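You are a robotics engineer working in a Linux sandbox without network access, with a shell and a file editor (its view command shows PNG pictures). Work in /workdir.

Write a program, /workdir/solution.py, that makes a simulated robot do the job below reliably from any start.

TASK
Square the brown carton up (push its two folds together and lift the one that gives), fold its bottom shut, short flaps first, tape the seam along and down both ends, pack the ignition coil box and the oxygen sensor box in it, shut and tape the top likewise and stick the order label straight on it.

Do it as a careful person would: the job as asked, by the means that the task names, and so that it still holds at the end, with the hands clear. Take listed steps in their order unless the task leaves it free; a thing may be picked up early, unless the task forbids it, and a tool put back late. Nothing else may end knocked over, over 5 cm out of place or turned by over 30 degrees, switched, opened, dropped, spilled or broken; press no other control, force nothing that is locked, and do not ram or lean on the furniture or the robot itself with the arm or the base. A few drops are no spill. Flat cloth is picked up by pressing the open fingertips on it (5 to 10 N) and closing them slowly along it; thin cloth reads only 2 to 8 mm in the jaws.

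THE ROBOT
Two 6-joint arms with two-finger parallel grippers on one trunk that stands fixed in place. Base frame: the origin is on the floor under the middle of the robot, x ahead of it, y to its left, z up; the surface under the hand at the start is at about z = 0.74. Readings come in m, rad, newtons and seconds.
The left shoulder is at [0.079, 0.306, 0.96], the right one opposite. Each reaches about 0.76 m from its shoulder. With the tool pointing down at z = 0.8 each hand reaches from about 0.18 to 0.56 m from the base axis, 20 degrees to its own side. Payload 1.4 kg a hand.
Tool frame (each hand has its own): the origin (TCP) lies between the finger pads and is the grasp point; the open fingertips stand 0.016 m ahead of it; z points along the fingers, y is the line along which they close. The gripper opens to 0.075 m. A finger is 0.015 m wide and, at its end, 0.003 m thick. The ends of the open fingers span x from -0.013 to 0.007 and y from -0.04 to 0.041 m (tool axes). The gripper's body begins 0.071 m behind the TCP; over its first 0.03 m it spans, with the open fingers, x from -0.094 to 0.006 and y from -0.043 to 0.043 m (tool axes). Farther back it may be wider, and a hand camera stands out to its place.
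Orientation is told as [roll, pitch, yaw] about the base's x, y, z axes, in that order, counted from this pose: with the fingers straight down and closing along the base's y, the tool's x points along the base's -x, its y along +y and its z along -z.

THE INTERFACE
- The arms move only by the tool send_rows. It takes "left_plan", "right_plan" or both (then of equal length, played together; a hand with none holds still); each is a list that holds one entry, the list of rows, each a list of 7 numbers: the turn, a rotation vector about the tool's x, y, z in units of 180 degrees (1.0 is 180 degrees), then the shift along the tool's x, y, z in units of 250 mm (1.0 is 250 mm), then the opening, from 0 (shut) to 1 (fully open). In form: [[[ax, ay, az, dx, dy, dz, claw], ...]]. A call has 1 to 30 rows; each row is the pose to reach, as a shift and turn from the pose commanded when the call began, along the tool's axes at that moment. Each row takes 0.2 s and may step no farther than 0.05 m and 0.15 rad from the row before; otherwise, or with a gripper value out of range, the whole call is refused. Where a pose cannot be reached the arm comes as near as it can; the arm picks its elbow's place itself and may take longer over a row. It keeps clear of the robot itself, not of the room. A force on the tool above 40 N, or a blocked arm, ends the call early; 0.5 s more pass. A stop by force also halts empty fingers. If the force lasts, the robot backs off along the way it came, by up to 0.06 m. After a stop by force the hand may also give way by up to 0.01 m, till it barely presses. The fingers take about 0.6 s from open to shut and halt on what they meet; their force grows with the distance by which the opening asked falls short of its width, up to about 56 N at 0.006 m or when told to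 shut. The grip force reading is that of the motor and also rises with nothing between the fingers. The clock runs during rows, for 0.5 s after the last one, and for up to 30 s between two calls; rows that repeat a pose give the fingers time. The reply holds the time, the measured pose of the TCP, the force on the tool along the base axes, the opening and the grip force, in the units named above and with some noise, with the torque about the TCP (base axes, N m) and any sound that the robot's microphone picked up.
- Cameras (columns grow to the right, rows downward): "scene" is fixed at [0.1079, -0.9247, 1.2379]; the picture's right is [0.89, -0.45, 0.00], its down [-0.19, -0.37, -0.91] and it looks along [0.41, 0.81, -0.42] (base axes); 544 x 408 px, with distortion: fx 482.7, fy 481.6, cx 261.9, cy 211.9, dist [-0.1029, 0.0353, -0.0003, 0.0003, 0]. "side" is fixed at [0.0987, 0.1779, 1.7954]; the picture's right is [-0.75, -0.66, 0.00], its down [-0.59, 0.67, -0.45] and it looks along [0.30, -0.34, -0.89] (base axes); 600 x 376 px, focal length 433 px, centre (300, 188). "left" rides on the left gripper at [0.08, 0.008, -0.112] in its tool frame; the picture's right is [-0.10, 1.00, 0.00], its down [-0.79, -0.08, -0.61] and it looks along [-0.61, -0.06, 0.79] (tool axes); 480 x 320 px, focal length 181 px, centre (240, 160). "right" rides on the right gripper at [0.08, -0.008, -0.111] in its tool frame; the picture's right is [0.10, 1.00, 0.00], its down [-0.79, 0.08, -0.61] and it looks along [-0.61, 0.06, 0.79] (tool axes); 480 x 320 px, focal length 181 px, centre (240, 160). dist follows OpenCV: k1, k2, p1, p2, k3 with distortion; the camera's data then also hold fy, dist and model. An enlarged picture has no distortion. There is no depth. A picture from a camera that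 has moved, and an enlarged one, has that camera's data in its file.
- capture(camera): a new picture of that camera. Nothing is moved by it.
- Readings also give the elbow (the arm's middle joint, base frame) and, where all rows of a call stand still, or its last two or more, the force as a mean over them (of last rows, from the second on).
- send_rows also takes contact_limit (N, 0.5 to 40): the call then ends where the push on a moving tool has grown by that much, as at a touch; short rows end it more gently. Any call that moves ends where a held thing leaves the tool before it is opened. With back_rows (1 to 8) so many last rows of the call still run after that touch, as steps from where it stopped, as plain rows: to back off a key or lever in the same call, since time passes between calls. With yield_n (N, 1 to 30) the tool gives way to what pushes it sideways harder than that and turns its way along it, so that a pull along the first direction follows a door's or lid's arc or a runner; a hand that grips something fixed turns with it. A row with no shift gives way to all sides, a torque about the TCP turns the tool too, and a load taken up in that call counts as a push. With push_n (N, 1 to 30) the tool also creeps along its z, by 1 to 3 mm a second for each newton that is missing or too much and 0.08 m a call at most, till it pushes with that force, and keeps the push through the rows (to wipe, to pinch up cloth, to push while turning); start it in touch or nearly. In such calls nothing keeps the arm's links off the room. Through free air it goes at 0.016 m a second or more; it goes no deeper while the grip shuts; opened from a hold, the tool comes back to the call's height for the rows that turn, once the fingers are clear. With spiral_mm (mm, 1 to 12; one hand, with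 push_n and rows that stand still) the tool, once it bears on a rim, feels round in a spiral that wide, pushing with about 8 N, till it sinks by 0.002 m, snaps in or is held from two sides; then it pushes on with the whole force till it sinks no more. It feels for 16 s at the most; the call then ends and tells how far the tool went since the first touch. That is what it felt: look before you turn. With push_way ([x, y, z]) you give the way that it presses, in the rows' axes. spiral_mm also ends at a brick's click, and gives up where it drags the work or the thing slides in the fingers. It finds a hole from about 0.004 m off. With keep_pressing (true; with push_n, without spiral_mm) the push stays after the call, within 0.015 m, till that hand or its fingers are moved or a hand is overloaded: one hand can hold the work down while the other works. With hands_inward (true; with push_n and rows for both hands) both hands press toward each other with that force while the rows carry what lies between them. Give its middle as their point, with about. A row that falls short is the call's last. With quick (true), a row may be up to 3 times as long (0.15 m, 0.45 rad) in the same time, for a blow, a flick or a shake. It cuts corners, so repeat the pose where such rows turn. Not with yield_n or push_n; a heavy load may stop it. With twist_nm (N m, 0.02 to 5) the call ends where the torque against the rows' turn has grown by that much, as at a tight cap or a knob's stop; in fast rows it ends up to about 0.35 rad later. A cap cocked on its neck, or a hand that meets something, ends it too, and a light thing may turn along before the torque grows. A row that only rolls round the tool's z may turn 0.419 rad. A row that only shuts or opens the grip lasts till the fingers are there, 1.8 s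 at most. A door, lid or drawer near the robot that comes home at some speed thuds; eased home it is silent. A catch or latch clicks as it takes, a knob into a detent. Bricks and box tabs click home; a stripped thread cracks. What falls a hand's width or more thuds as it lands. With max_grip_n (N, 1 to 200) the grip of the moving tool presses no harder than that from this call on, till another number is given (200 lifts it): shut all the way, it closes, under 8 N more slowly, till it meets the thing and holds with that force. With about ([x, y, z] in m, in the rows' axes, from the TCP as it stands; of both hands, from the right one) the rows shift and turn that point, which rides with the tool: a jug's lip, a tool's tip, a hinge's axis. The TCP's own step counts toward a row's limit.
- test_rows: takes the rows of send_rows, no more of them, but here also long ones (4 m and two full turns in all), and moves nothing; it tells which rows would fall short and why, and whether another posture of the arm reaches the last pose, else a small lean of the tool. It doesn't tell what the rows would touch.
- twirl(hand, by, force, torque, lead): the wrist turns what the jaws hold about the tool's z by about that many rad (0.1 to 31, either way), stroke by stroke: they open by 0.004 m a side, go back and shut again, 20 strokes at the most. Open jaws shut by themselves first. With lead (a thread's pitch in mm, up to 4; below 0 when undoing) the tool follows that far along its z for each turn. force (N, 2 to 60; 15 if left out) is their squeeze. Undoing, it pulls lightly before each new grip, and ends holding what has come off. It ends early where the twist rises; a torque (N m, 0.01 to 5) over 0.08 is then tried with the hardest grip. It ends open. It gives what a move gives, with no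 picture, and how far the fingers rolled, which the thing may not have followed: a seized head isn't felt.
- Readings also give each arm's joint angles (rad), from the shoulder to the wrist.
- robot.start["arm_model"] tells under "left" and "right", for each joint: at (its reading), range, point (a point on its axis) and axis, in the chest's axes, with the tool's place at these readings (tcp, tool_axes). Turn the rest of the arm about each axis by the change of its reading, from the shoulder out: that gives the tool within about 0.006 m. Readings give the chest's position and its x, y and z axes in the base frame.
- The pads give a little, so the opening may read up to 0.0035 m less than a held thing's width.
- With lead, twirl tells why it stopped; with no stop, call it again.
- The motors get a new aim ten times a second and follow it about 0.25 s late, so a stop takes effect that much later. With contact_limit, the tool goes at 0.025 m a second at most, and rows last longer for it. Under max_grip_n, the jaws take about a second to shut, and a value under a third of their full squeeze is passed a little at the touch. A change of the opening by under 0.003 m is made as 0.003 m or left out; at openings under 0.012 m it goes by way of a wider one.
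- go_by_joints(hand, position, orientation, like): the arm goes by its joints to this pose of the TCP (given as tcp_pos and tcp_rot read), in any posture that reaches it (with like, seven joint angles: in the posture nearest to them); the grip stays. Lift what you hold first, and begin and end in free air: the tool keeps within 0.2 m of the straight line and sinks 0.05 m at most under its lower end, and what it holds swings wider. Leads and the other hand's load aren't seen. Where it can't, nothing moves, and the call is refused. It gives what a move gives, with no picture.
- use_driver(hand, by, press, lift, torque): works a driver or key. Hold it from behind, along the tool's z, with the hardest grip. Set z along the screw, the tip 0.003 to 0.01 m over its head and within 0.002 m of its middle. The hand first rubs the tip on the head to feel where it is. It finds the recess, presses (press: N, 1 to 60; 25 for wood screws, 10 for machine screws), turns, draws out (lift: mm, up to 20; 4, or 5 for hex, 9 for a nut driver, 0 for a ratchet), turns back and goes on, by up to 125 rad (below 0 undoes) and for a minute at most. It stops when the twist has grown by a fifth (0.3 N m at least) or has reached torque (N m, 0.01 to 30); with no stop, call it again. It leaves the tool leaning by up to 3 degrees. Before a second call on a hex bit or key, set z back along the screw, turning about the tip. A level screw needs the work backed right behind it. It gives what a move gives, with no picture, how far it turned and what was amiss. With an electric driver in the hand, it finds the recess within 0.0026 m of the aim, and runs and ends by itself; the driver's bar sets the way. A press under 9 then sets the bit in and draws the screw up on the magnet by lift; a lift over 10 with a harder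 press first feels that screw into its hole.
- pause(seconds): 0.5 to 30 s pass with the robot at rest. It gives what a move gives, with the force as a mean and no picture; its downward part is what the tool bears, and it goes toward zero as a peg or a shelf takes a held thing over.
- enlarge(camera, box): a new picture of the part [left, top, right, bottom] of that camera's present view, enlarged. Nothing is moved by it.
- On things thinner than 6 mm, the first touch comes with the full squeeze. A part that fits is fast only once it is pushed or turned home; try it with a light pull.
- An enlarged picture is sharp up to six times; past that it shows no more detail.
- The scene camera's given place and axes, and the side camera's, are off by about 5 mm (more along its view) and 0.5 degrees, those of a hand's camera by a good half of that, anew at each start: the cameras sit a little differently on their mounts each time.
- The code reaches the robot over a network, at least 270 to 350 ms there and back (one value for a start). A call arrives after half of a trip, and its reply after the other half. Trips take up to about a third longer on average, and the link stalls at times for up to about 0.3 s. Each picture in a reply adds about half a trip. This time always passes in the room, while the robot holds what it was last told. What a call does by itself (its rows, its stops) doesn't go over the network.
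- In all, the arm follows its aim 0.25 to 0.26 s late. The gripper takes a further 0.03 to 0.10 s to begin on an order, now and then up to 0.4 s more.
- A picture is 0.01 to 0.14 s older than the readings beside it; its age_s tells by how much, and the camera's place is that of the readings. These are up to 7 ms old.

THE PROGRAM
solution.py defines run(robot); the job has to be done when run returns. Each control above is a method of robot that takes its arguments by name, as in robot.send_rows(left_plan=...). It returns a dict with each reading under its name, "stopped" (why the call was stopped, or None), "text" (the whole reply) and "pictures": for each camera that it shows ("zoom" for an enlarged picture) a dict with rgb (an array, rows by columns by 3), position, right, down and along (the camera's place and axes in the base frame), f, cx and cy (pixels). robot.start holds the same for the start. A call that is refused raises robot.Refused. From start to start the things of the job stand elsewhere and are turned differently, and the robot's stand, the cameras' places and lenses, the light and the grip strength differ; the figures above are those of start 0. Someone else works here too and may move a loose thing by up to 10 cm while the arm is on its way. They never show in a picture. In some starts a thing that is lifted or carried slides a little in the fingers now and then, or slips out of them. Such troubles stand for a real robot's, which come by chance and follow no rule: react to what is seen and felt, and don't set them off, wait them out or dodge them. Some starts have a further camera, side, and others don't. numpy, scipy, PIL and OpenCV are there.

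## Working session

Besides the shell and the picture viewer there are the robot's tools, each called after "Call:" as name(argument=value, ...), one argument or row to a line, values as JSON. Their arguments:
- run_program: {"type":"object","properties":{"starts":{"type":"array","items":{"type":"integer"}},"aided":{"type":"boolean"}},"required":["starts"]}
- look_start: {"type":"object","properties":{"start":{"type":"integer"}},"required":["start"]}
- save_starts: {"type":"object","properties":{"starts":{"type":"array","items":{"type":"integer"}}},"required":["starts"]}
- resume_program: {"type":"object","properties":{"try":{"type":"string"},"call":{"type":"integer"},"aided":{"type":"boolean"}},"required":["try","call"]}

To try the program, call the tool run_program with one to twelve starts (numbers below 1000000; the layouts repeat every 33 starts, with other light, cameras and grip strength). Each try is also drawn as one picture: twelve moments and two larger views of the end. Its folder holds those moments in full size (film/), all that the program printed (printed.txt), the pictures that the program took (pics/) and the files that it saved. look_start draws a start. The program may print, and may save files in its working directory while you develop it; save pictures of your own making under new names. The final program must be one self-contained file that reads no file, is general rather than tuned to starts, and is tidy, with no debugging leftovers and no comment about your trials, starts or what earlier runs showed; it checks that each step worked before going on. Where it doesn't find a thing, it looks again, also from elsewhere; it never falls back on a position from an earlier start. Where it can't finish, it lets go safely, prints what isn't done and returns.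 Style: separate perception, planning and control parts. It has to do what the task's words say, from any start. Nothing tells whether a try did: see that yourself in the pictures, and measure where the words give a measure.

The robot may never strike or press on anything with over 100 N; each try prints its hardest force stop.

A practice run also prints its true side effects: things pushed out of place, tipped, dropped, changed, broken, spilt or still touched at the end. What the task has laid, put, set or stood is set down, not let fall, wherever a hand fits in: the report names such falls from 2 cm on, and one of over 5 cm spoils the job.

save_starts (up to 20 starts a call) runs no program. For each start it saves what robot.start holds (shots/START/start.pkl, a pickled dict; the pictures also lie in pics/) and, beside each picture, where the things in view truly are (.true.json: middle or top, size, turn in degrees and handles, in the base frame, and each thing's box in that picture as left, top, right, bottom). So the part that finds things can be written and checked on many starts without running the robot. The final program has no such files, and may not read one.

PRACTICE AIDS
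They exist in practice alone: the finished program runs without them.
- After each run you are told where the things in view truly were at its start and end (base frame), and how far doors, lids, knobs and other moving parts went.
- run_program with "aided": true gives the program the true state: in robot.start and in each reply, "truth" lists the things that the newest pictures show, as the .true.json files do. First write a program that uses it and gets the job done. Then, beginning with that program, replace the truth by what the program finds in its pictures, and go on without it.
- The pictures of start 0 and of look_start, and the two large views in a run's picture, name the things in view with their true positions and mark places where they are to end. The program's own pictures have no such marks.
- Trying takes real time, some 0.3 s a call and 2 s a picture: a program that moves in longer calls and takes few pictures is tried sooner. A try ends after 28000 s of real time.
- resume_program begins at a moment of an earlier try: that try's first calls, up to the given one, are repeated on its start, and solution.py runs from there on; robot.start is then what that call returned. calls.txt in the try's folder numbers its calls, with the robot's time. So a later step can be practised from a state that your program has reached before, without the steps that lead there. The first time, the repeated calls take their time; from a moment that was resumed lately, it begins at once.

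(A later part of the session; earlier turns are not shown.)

View /tmp/v.png

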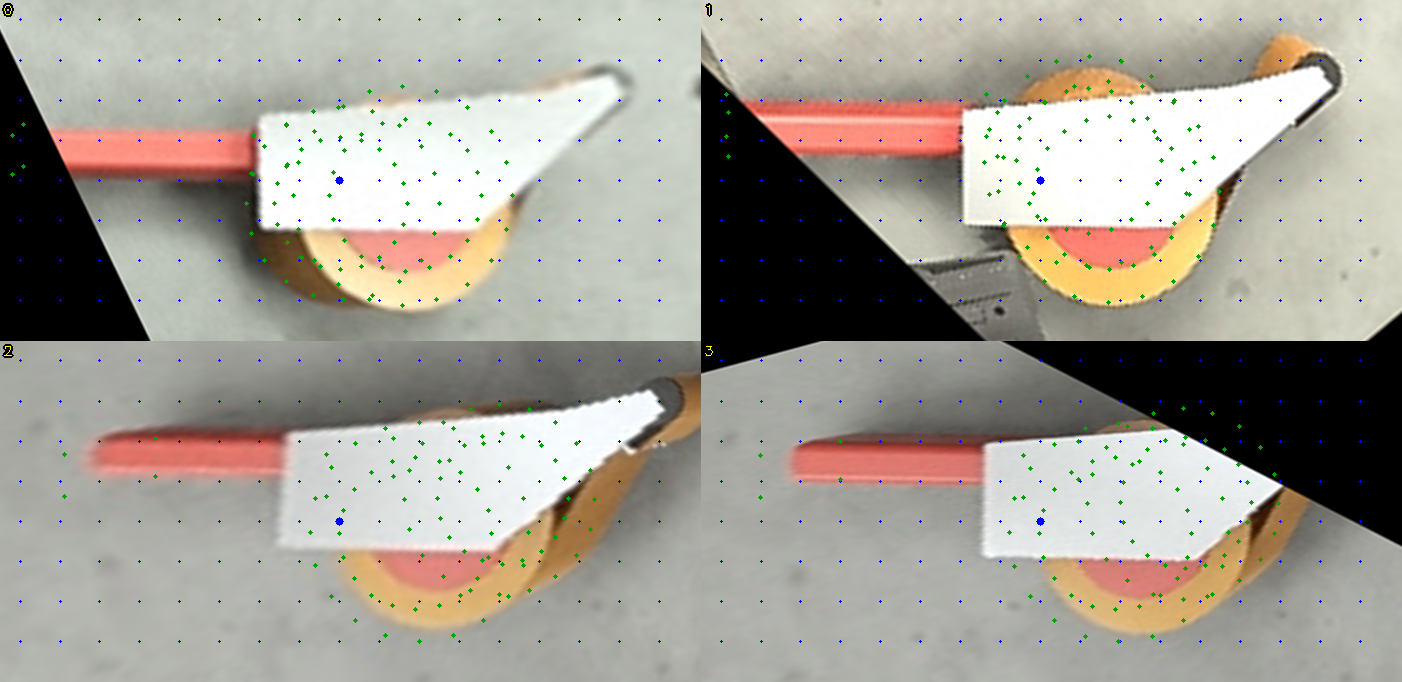

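```bash
cd /workdir && ls && wc -l src/*.py && cat src/a_geom.py && cat src/b_things.py
```

```text
__pycache__
exp
old
pics
runs
shots
solution.py
src
start0
tools
view
   176 src/a_geom.py
   290 src/b_things.py
   478 src/c_vision.py
   210 src/d_plan.py
   255 src/d_strokes.py
   150 src/e_control.py
   590 src/f_job.py
  2149 total
import contextlib
import itertools
import math

import numpy as np
import cv2
from scipy.spatial.transform import Rotation
from scipy.linalg import block_diag
from scipy.spatial.distance import cdist

DOWN = np.diag([-1.0, 1.0, -1.0])
X, Y, Z = np.eye(3)
rad = math.radians


def vec(*a):
    return np.array(a, float)


def unit(v):
    v = np.asarray(v, float)
    return v / np.linalg.norm(v)


def rot(axis, angle):
    return Rotation.from_rotvec(unit(axis) * angle).as_matrix()


def rotvec(R):
    return Rotation.from_matrix(R).as_rotvec()


def from_rotvec(v):
    return Rotation.from_rotvec(v).as_matrix()


def wrap(a, period=2 * math.pi):
    return (a + period / 2) % period - period / 2


def pose(R, p):
    T = np.eye(4)
    T[:3, :3] = R
    T[:3, 3] = p
    return T


def inv(T):
    return pose(T[:3, :3].T, -T[:3, :3].T @ T[:3, 3])


def apply(T, P):
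    return np.asarray(P, float) @ T[:3, :3].T + T[:3, 3]


def moved_balls(T, balls):
    return np.c_[apply(T, balls[:, :3]), balls[:, 3]]


def shifted(T, d):
    return pose(T[:3, :3], T[:3, 3] + np.asarray(d, float))


def nudged(T, twist):
    return pose(from_rotvec(twist[3:]) @ T[:3, :3], T[:3, 3] + twist[:3])


def blend(A, B, s):
    R = A[:3, :3] @ from_rotvec(s * rotvec(A[:3, :3].T @ B[:3, :3]))
    return pose(R, A[:3, 3] * (1 - s) + B[:3, 3] * s)


def gap(A, B):
    return (np.linalg.norm(A[:3, 3] - B[:3, 3]),
            np.linalg.norm(rotvec(A[:3, :3].T @ B[:3, :3])))


def near(A, B, shift, degrees):
    return np.all(np.less(gap(A, B), (shift, rad(degrees))))


def tool_axes(z, x_hint):
    """Tool orientation with the fingers along z and the camera's side towards x_hint."""
    z = unit(z)
    x = unit(np.asarray(x_hint, float) - z * np.dot(x_hint, z))
    return np.column_stack([x, np.cross(z, x), z])


def from_rpy(rpy):
    return Rotation.from_euler('xyz', rpy).as_matrix() @ DOWN


def to_rpy(R):
    return Rotation.from_matrix(R @ DOWN.T).as_euler('xyz')


class Kinematics:
    """Closed-form kinematics of one arm; its measures come from the robot's own arm model."""
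    USED = [0, 1, 3, 4, 5, 6]

    def __init__(self, model, chest):
        at = np.array(model['at'])[self.USED]
        point = np.array(model['point'])[self.USED] + chest
        self.range = np.array(model['range'])[self.USED]
        self.mirror = float(np.sign(model['axis'][0][2]))
        self.base = vec(point[0][0], point[0][1], point[1][2])
        self.offset = np.linalg.norm((point[1] - point[0])[:2])
        self.upper = np.linalg.norm(point[2] - point[1])
        self.fore = np.linalg.norm(point[3] - point[2])
        plane = rot(Z, self.mirror * at[0])
        fore = plane.T @ (point[3] - point[2])
        self.fore_angle = math.atan2(fore[0], fore[2]) - at[1] - at[2]
        self.range[2, 0] = 0.2 - self.fore_angle
        pitch = at[1] + at[2] + at[3]
        link = plane @ vec(math.sin(pitch), 0, math.cos(pitch))
        self.link = float(np.dot(point[4] - point[3], link))
        centre = point[3] + link * self.link
        self.tool = np.array(model['tool_axes']) @ (np.array(model['tcp']) + chest - centre)

    def chain(self, q):
        """Shoulder, elbow, wrist and wrist centre, the tool's axes and the TCP, for one posture or many."""
        q = np.asarray(q)
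        yaw, pitch = self.mirror * q[..., 0], q[..., 1:4].sum(-1)
        out = np.stack([np.cos(yaw), np.sin(yaw), 0 * yaw], -1)
        points = [self.base + out * self.offset]
        for length, a in ((self.upper, q[..., 1]), (self.fore, q[..., 1] + q[..., 2] + self.fore_angle), (self.link, pitch)):
            points.append(points[-1] + length * (out * np.sin(a)[..., None] + Z * np.cos(a)[..., None]))
        wrist = Rotation.from_euler('ZYX', np.stack([yaw, pitch - math.pi, self.mirror * (math.pi / 2 - q[..., 4])], -1))
        R = wrist.as_matrix() @ DOWN @ Rotation.from_rotvec(self.mirror * q[..., 5:6] * Z).as_matrix()
        return points, R, points[-1] + R @ self.tool

    def fk(self, q):
        return pose(*self.chain(q)[1:])

    def ik(self, T):
        """Joint angles for a tool pose, and their least distance from a limit (below 0: out of reach)."""
        R = T[:3, :3]
        w = T[:3, 3] - R @ self.tool - self.base
        yaw = math.atan2(w[1], w[0])
        c, s = math.cos(yaw), math.sin(yaw)
        M = np.array([[c, s, 0], [-s, c, 0], [0, 0, 1]]) @ R
        zx, zy, zz = M[:, 2]
        bend = math.asin(max(-1, min(1, zy)))
        pitch = math.atan2(zx, zz) % (2 * math.pi)
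        x0 = vec(math.cos(pitch), 0, -math.sin(pitch))
        roll = math.atan2(-np.dot(x0, M[:, 1]), np.dot(x0, M[:, 0]))
        r = math.hypot(w[0], w[1]) - self.offset - self.link * math.sin(pitch)
        h = w[2] - self.link * math.cos(pitch)
        d = math.hypot(r, h)
        cosine = (d * d - self.upper ** 2 - self.fore ** 2) / (2 * self.upper * self.fore)
        elbow = math.acos(max(-1, min(1, cosine)))
        shoulder = math.atan2(r, h) - math.atan2(self.fore * math.sin(elbow), self.upper + self.fore * math.cos(elbow))
        q = vec(self.mirror * yaw, shoulder, elbow - self.fore_angle, 0, math.pi / 2 - self.mirror * bend, self.mirror * roll)
        q[3] = wrap(pitch - q[1] - q[2])
        return q, self.margins(q).min() - max(0, cosine - 1)

    def margins(self, q):
        """The joints' distances from their limits; for the stretched elbow, the reach that is left in decimetres."""
        low = q - self.range[:, 0]
        low[2] = 10 * (self.upper + self.fore) * (math.cos(0.1) - math.cos(max(q[2] + self.fore_angle, 0) / 2))
        return np.minimum(low, self.range[:, 1] - q)

    def jacobian(self, q, at=None):
        """Rows: the shift of a point on the tool (else the TCP) and the tool's turn, for a small turn of each joint."""
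        points, R, tcp = self.chain(q)
        plane = rot(Z, self.mirror * q[0])
        bend_axis = -self.mirror * plane @ rot(Y, q[1] + q[2] + q[3] - math.pi) @ X
        axes = np.array([self.mirror * Z, plane[:, 1], plane[:, 1], plane[:, 1], bend_axis, self.mirror * R[:, 2]])
        return np.hstack([np.cross(axes, (tcp if at is None else at) - [self.base, *points, points[3]]), axes]).T

    def weight(self, q):
        """The torque of the arm's own weight at each joint."""
        (shoulder, elbow, wrist, centre), R, tcp = self.chain(q)
        middles = np.array([(shoulder + elbow) / 2, (elbow + wrist) / 2, (wrist + centre) / 2, centre, tcp + R @ (-0.035, 0, -0.09)])
        forces = np.outer((1.4, 1.0, 0.45, 0.4, 0.7), -9.81 * Z)
        return np.tril(np.hstack([forces, np.cross(middles - tcp, forces)]) @ self.jacobian(q), 1).sum(0)


TABLE = 0.74


def flat_pose(x, y, yaw, z=TABLE):
    return pose(rot(Z, yaw), (x, y, z))


def yaw_of(T):
    return math.atan2(T[1, 0], T[0, 0])


class Prism:
    """A convex part of one colour: an outline in x and y, between two heights."""

    def __init__(self, outline, low, high, colour):
        ring, n = np.array(outline, float), len(outline)
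        self.colour = colour
        self.corners = np.vstack([np.c_[ring, np.full(n, z)] for z in (low, high)])
        side = np.roll(ring, -1, 0) - ring
        normals = np.c_[side[:, 1], -side[:, 0], np.zeros(n)] / np.linalg.norm(side, axis=1)[:, None]
        self.normals = np.vstack([normals, -Z, Z])
        self.offsets = np.r_[(normals[:, :2] * ring).sum(1), -low, high]
        self.edges = [e for i in range(n) for e in ((i, (i + 1) % n, i, n), (n + i, n + (i + 1) % n, i, n + 1), (i, n + i, (i - 1) % n, i))]

    def hit(self, origin, rays):
        """The distance at which each ray enters the part, and the normal there."""
        slope = rays @ self.normals.T
        with np.errstate(divide='ignore', invalid='ignore'):
            t = (self.offsets - self.normals @ origin) / slope
        near = np.where(slope < 0, t, -np.inf)
        enter, leave = near.max(1), np.where(slope >= 0, t, np.inf).min(1)
        return np.where((enter < leave) & (enter > 0), enter, np.inf), self.normals[near.argmax(1)]


def slab(x, y, z, colour):
    return Prism([(x[0], y[0]), (x[1], y[0]), (x[1], y[1]), (x[0], y[1])], *z, colour)


def disc(centre, radius, z, colour):
    a = np.arange(20) * math.pi / 10
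    return Prism(np.c_[np.cos(a), np.sin(a)] * radius * 1.008 + centre[:2], *z, colour)


def both(a):
    return -a, a


class Block:
    """A box that the arms have to keep clear of, and that hides what is behind it."""

    def __init__(self, T, low, high):
        low, high = vec(*low), vec(*high)
        self.T, self.half = pose(T[:3, :3], apply(T, (low + high) / 2)), (high - low) / 2

    def distance(self, P):
        d = np.abs((P - self.T[:3, 3]) @ self.T[:3, :3]) - self.half
        return np.linalg.norm(np.maximum(d, 0), axis=-1) + np.minimum(d.max(-1), 0)

    def depth(self, eye, rays):
        return slab(*map(both, self.half), 'grey').hit(apply(inv(self.T), eye), rays @ self.T[:3, :3])[0]


TRUNK = [Block(np.eye(4), (-0.3, -0.43, 0.79), (0.17, 0.43, 0.856)), Block(np.eye(4), (-0.09, -0.04, 0), (-0.01, 0.04, 1.6))]


class Thing:
    """Parts at a place on the table; the state begins with x, y and yaw. A telltale part has to be seen in its own right."""
    yaws, play, home, telltale = range(-75, 76, 15), (), None, None

    def __init__(self, name, parts, state=(0, 0, 0)):
        self.name, self.parts, self.state = name, parts, vec(*state)

    def poses(self, state):
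        return [flat_pose(*state)] * len(self.parts)

    def spread(self, shift, turn):
        return [shift, shift, turn]

    def shapes(self):
        return [self.state]

    @property
    def frame(self):
        return flat_pose(*self.state[:3])

    def put(self, T):
        self.state = np.r_[T[:2, 3], yaw_of(T), self.state[3:]]

    def note_home(self):
        self.home = self.state if self.home is None else self.home

    def corners(self):
        return [apply(T, part.corners) for T, part in zip(self.poses(self.state), self.parts)]

    def part_blocks(self):
        return [Block(T, part.corners.min(0), part.corners.max(0)) for T, part in zip(self.poses(self.state), self.parts)]

    def blocks(self):
        P = apply(inv(self.frame), np.vstack(self.corners()))
        return [Block(self.frame, P.min(0) * (1, 1, 0), P.max(0))]


class Item(Thing):
    LEAN = 10
    yaws = range(-90, 90, 15)

    def __init__(self, name, size, colour, weight):
        super().__init__(name, [slab(both(size[0] / 2), both(size[1] / 2), (0, size[2]), colour)])
        self.size, self.width, self.weight, self.squeeze = size, size[1], weight, 25
        self.middle, self.handle = vec(0, 0, size[2] / 2), vec(0, 0, size[2] - 0.009)
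        self.ends = [vec(x, 0, size[2]) for x in both(size[0] / 2 - 0.008)]
        self.balls = np.array([(x, 0, size[2] / 2, 0.62 * size[1]) for x in np.linspace(*both(size[0] / 2 - 0.018), 5)])


class Gun(Thing):
    """The tape gun, lying on its side with the nose along x; the state ends with its roll about the handle, 0 or pi."""
    ROLL, ROLLER, TAIL = vec(0.035, 0.0075, 0.029), vec(0.141, -0.051, 0.029), vec(-0.13, -0.0192, 0.029)
    BALLS = np.array([(*ROLL, 0.06), (0.1, -0.02, 0.029, 0.04), (0.138, -0.045, 0.029, 0.033)]
                     + [(x, -0.0192, 0.029, 0.023) for x in (-0.06, -0.1, -0.14)])
    yaws, width, weight, squeeze = range(-180, 180, 15), 0.022, 4.7, 200
    middle, handle, ends = vec(0.02, 0, 0.029), vec(-0.055, -0.0192, 0.029), [TAIL]

    def __init__(self):
        self.telltale = slab((-0.156, -0.02), (-0.0302, -0.0082), (0.012, 0.046), 'red')
        core, roll = disc(self.ROLL, 0.038, (0.003, 0.055), 'red'), disc(self.ROLL, 0.055, (0.005, 0.053), 'brown')
        super().__init__('tape gun', [core, roll, self.telltale], [0] * 4)

    def rolled(self, state):
        R = rot(X, state[3])
        return pose(R, self.handle - R @ self.handle)

    def poses(self, state):
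        return [flat_pose(*state[:3]) @ self.rolled(state)] * len(self.parts)

    def spread(self, shift, turn):
        return [shift, shift, turn, 0]

    def shapes(self):
        return [self.state, np.r_[self.state[:3], math.pi - self.state[3]]]

    @property
    def wrong_side_up(self):
        return self.state[3] > math.pi / 2

    @property
    def balls(self):
        return moved_balls(self.rolled(self.state), self.BALLS)


class Feeder(Thing):
    """The label, whose near end juts out, and the feeder on which it lies."""
    HEIGHT, blocks = 0.075, Thing.part_blocks

    def __init__(self):
        super().__init__('order label', [label_part(self.HEIGHT), slab((-0.018, 0.092), both(0.06), (0, self.HEIGHT - 0.001), 'grey')])


def label_part(height):
    return slab(both(0.05), both(0.032), (height, height + 0.0004), 'white')


class Label(Thing):
    """The label on the carton; rise is the slope toward its near end while the jaws still hold that."""
    rise = 0

    def __init__(self):
        super().__init__('order label', [label_part(0)])

    def poses(self, state):
        return [flat_pose(*state, TABLE + HEIGHT + BOARD + 0.04 * self.rise) @ pose(rot(Y, self.rise), 0)]

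    @property
    def frame(self):
        return flat_pose(*self.state, TABLE + HEIGHT + BOARD)


class Held(Thing):
    """A hand's load; the state is its shift and turn about the TCP."""
    SLIP = vec(0.002, 0, 0.002, 0, rad(4), 0)

    def __init__(self, hand):
        super().__init__(hand.load.name, hand.load.parts, [0] * 6)
        self.hand, self.tool = hand, hand.pose
        slip = np.kron(np.eye(2), self.tool[:3, :3]) * self.SLIP
        self.slip = slip @ slip.T

    def poses(self, state):
        return [nudged(self.tool, state) @ inv(self.hand.grasp)] * len(self.parts)

    @property
    def grasp(self):
        return inv(self.poses(self.state)[0]) @ self.hand.pose


class Leaflet(Thing):
    """A sheet that leans back from the middle of its lower edge."""
    LEAN = pose(rot(Y, rad(30)), 0)
    yaws = range(-30, 31, 10)

    def __init__(self):
        super().__init__('leaflet', [slab((0, 0.001), both(0.21), (0, 0.305), 'white')])

    def poses(self, state):
        return [flat_pose(*state) @ self.LEAN]

    def blocks(self):
        return [Block(self.frame @ self.LEAN, (0, -0.21, 0), (0.1, 0.21, 0.305))]


LENGTH, WIDTH, HEIGHT, FLAP, BOARD = 0.21, 0.15, 0.101, 0.075, 0.0035
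FRONT, RIGHT, BACK, LEFT = range(4)


def panels(opening, first, second):
    """Poses of the four walls and of the flaps at both ends, about the middle of the tube, whose axis is z.

    The long walls run along y. In a wall's frame y points outward; in a flap's frame z runs from its crease.
    """
    across = vec(math.sin(opening), -math.cos(opening), 0) * WIDTH / 2
    folds = [-across + Y * LENGTH / 2, -across - Y * LENGTH / 2, across - Y * LENGTH / 2, across + Y * LENGTH / 2]
    walls, flaps = [], [[], []]
    for i in range(4):
        along = unit(folds[i] - folds[(i + 1) % 4])
        out = np.cross(Z, along)
        walls.append(pose(np.column_stack([along, out, Z]), (folds[i] + folds[(i + 1) % 4]) / 2 + out * BOARD / 2))
        for end, sign, angles in ((0, 1, first), (1, -1, second)):
            c, s = math.cos(angles[i]), math.sin(angles[i])
            hinge = np.array([[sign, 0, 0], [0, c, -s], [0, sign * s, sign * c]])
            flaps[end].append(walls[i] @ pose(hinge, Z * sign * (HEIGHT / 2 - BOARD * (i % 2))))
    return walls + flaps[0] + flaps[1]


class Carton(Thing):
    """State: x, y, yaw, the tube's opening angle, and the angles of the front, right, back and left flap at work."""
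    LYING, BOTTOM_UP, ON_SIDE, UPRIGHT = range(4)
    LOOSE = 0.2
    yaws = range(-75, 91, 15)

    def __init__(self):
        spans = [LENGTH / 2, WIDTH / 2] * 2
        walls = [slab(both(w), both(BOARD / 2), both(HEIGHT / 2 - BOARD * (i % 2)), 'brown') for i, w in enumerate(spans)]
        flaps = [slab(both(w - 0.003), both(BOARD / 2), (0, FLAP), 'brown') for w in spans]
        super().__init__('carton', walls + flaps * 2, (0, 0, 0, rad(2), 0, 0, 0, 0))
        self.stance, self.former, self.taped = self.LYING, None, False

    def expect(self, stance, place):
        self.former = self.stance, self.taped, self.state
        self.put(place)
        self.stance, self.taped, self.state[4:] = stance, False, 0

    def body(self, state):
        """The frame of the tube; the flaps at work are at its +z end."""
        if self.stance in (self.LYING, self.ON_SIDE):
            middle = vec(0, -WIDTH / 2 * (math.cos(state[3]) - 1), BOARD + WIDTH / 2 * math.sin(state[3]))
            return flat_pose(*state[:3]) @ pose(np.column_stack([Z, Y, -X]), middle)
        return flat_pose(*state[:3], TABLE + HEIGHT / 2 + (FLAP if self.stance == self.BOTTOM_UP else BOARD / 2))

    def poses(self, state):
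        body = self.body(state)
        return [body @ T for T in panels(state[3], state[4:], [math.pi / 2 * (self.stance >= self.ON_SIDE)] * 4)]

    def spread(self, shift, turn, opening=0.0, flaps=(0, 0, 0, 0)):
        return [shift, shift, turn, opening, *flaps]

    @property
    def play(self):
        """How far the opening and the flaps may have changed unseen."""
        return 0.1, [self.LOOSE * (self.stance in (self.BOTTOM_UP, self.UPRIGHT) and not self.taped)] * 4

    def shapes(self):
        openings = [a for a in (2, 25, 45, 65, 85) if self.stance == self.LYING and abs(a - self.opening) > 8]
        return [self.state] + [np.r_[self.state[:3], rad(a), self.state[4:]] for a in openings]

    @property
    def opening(self):
        return math.degrees(self.state[3])

    @property
    def flaps(self):
        return np.degrees(self.state[4:])

    @property
    def top(self):
        return self.body(self.state) @ pose(np.eye(3), Z * HEIGHT / 2)

    def crease(self, side):
        """The frame at the middle of a flap's crease, with x pointing into the tube."""
        return self.poses(self.state)[side] @ pose(rot(Z, -math.pi / 2), Z * (HEIGHT / 2 - BOARD * (side % 2)))
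```

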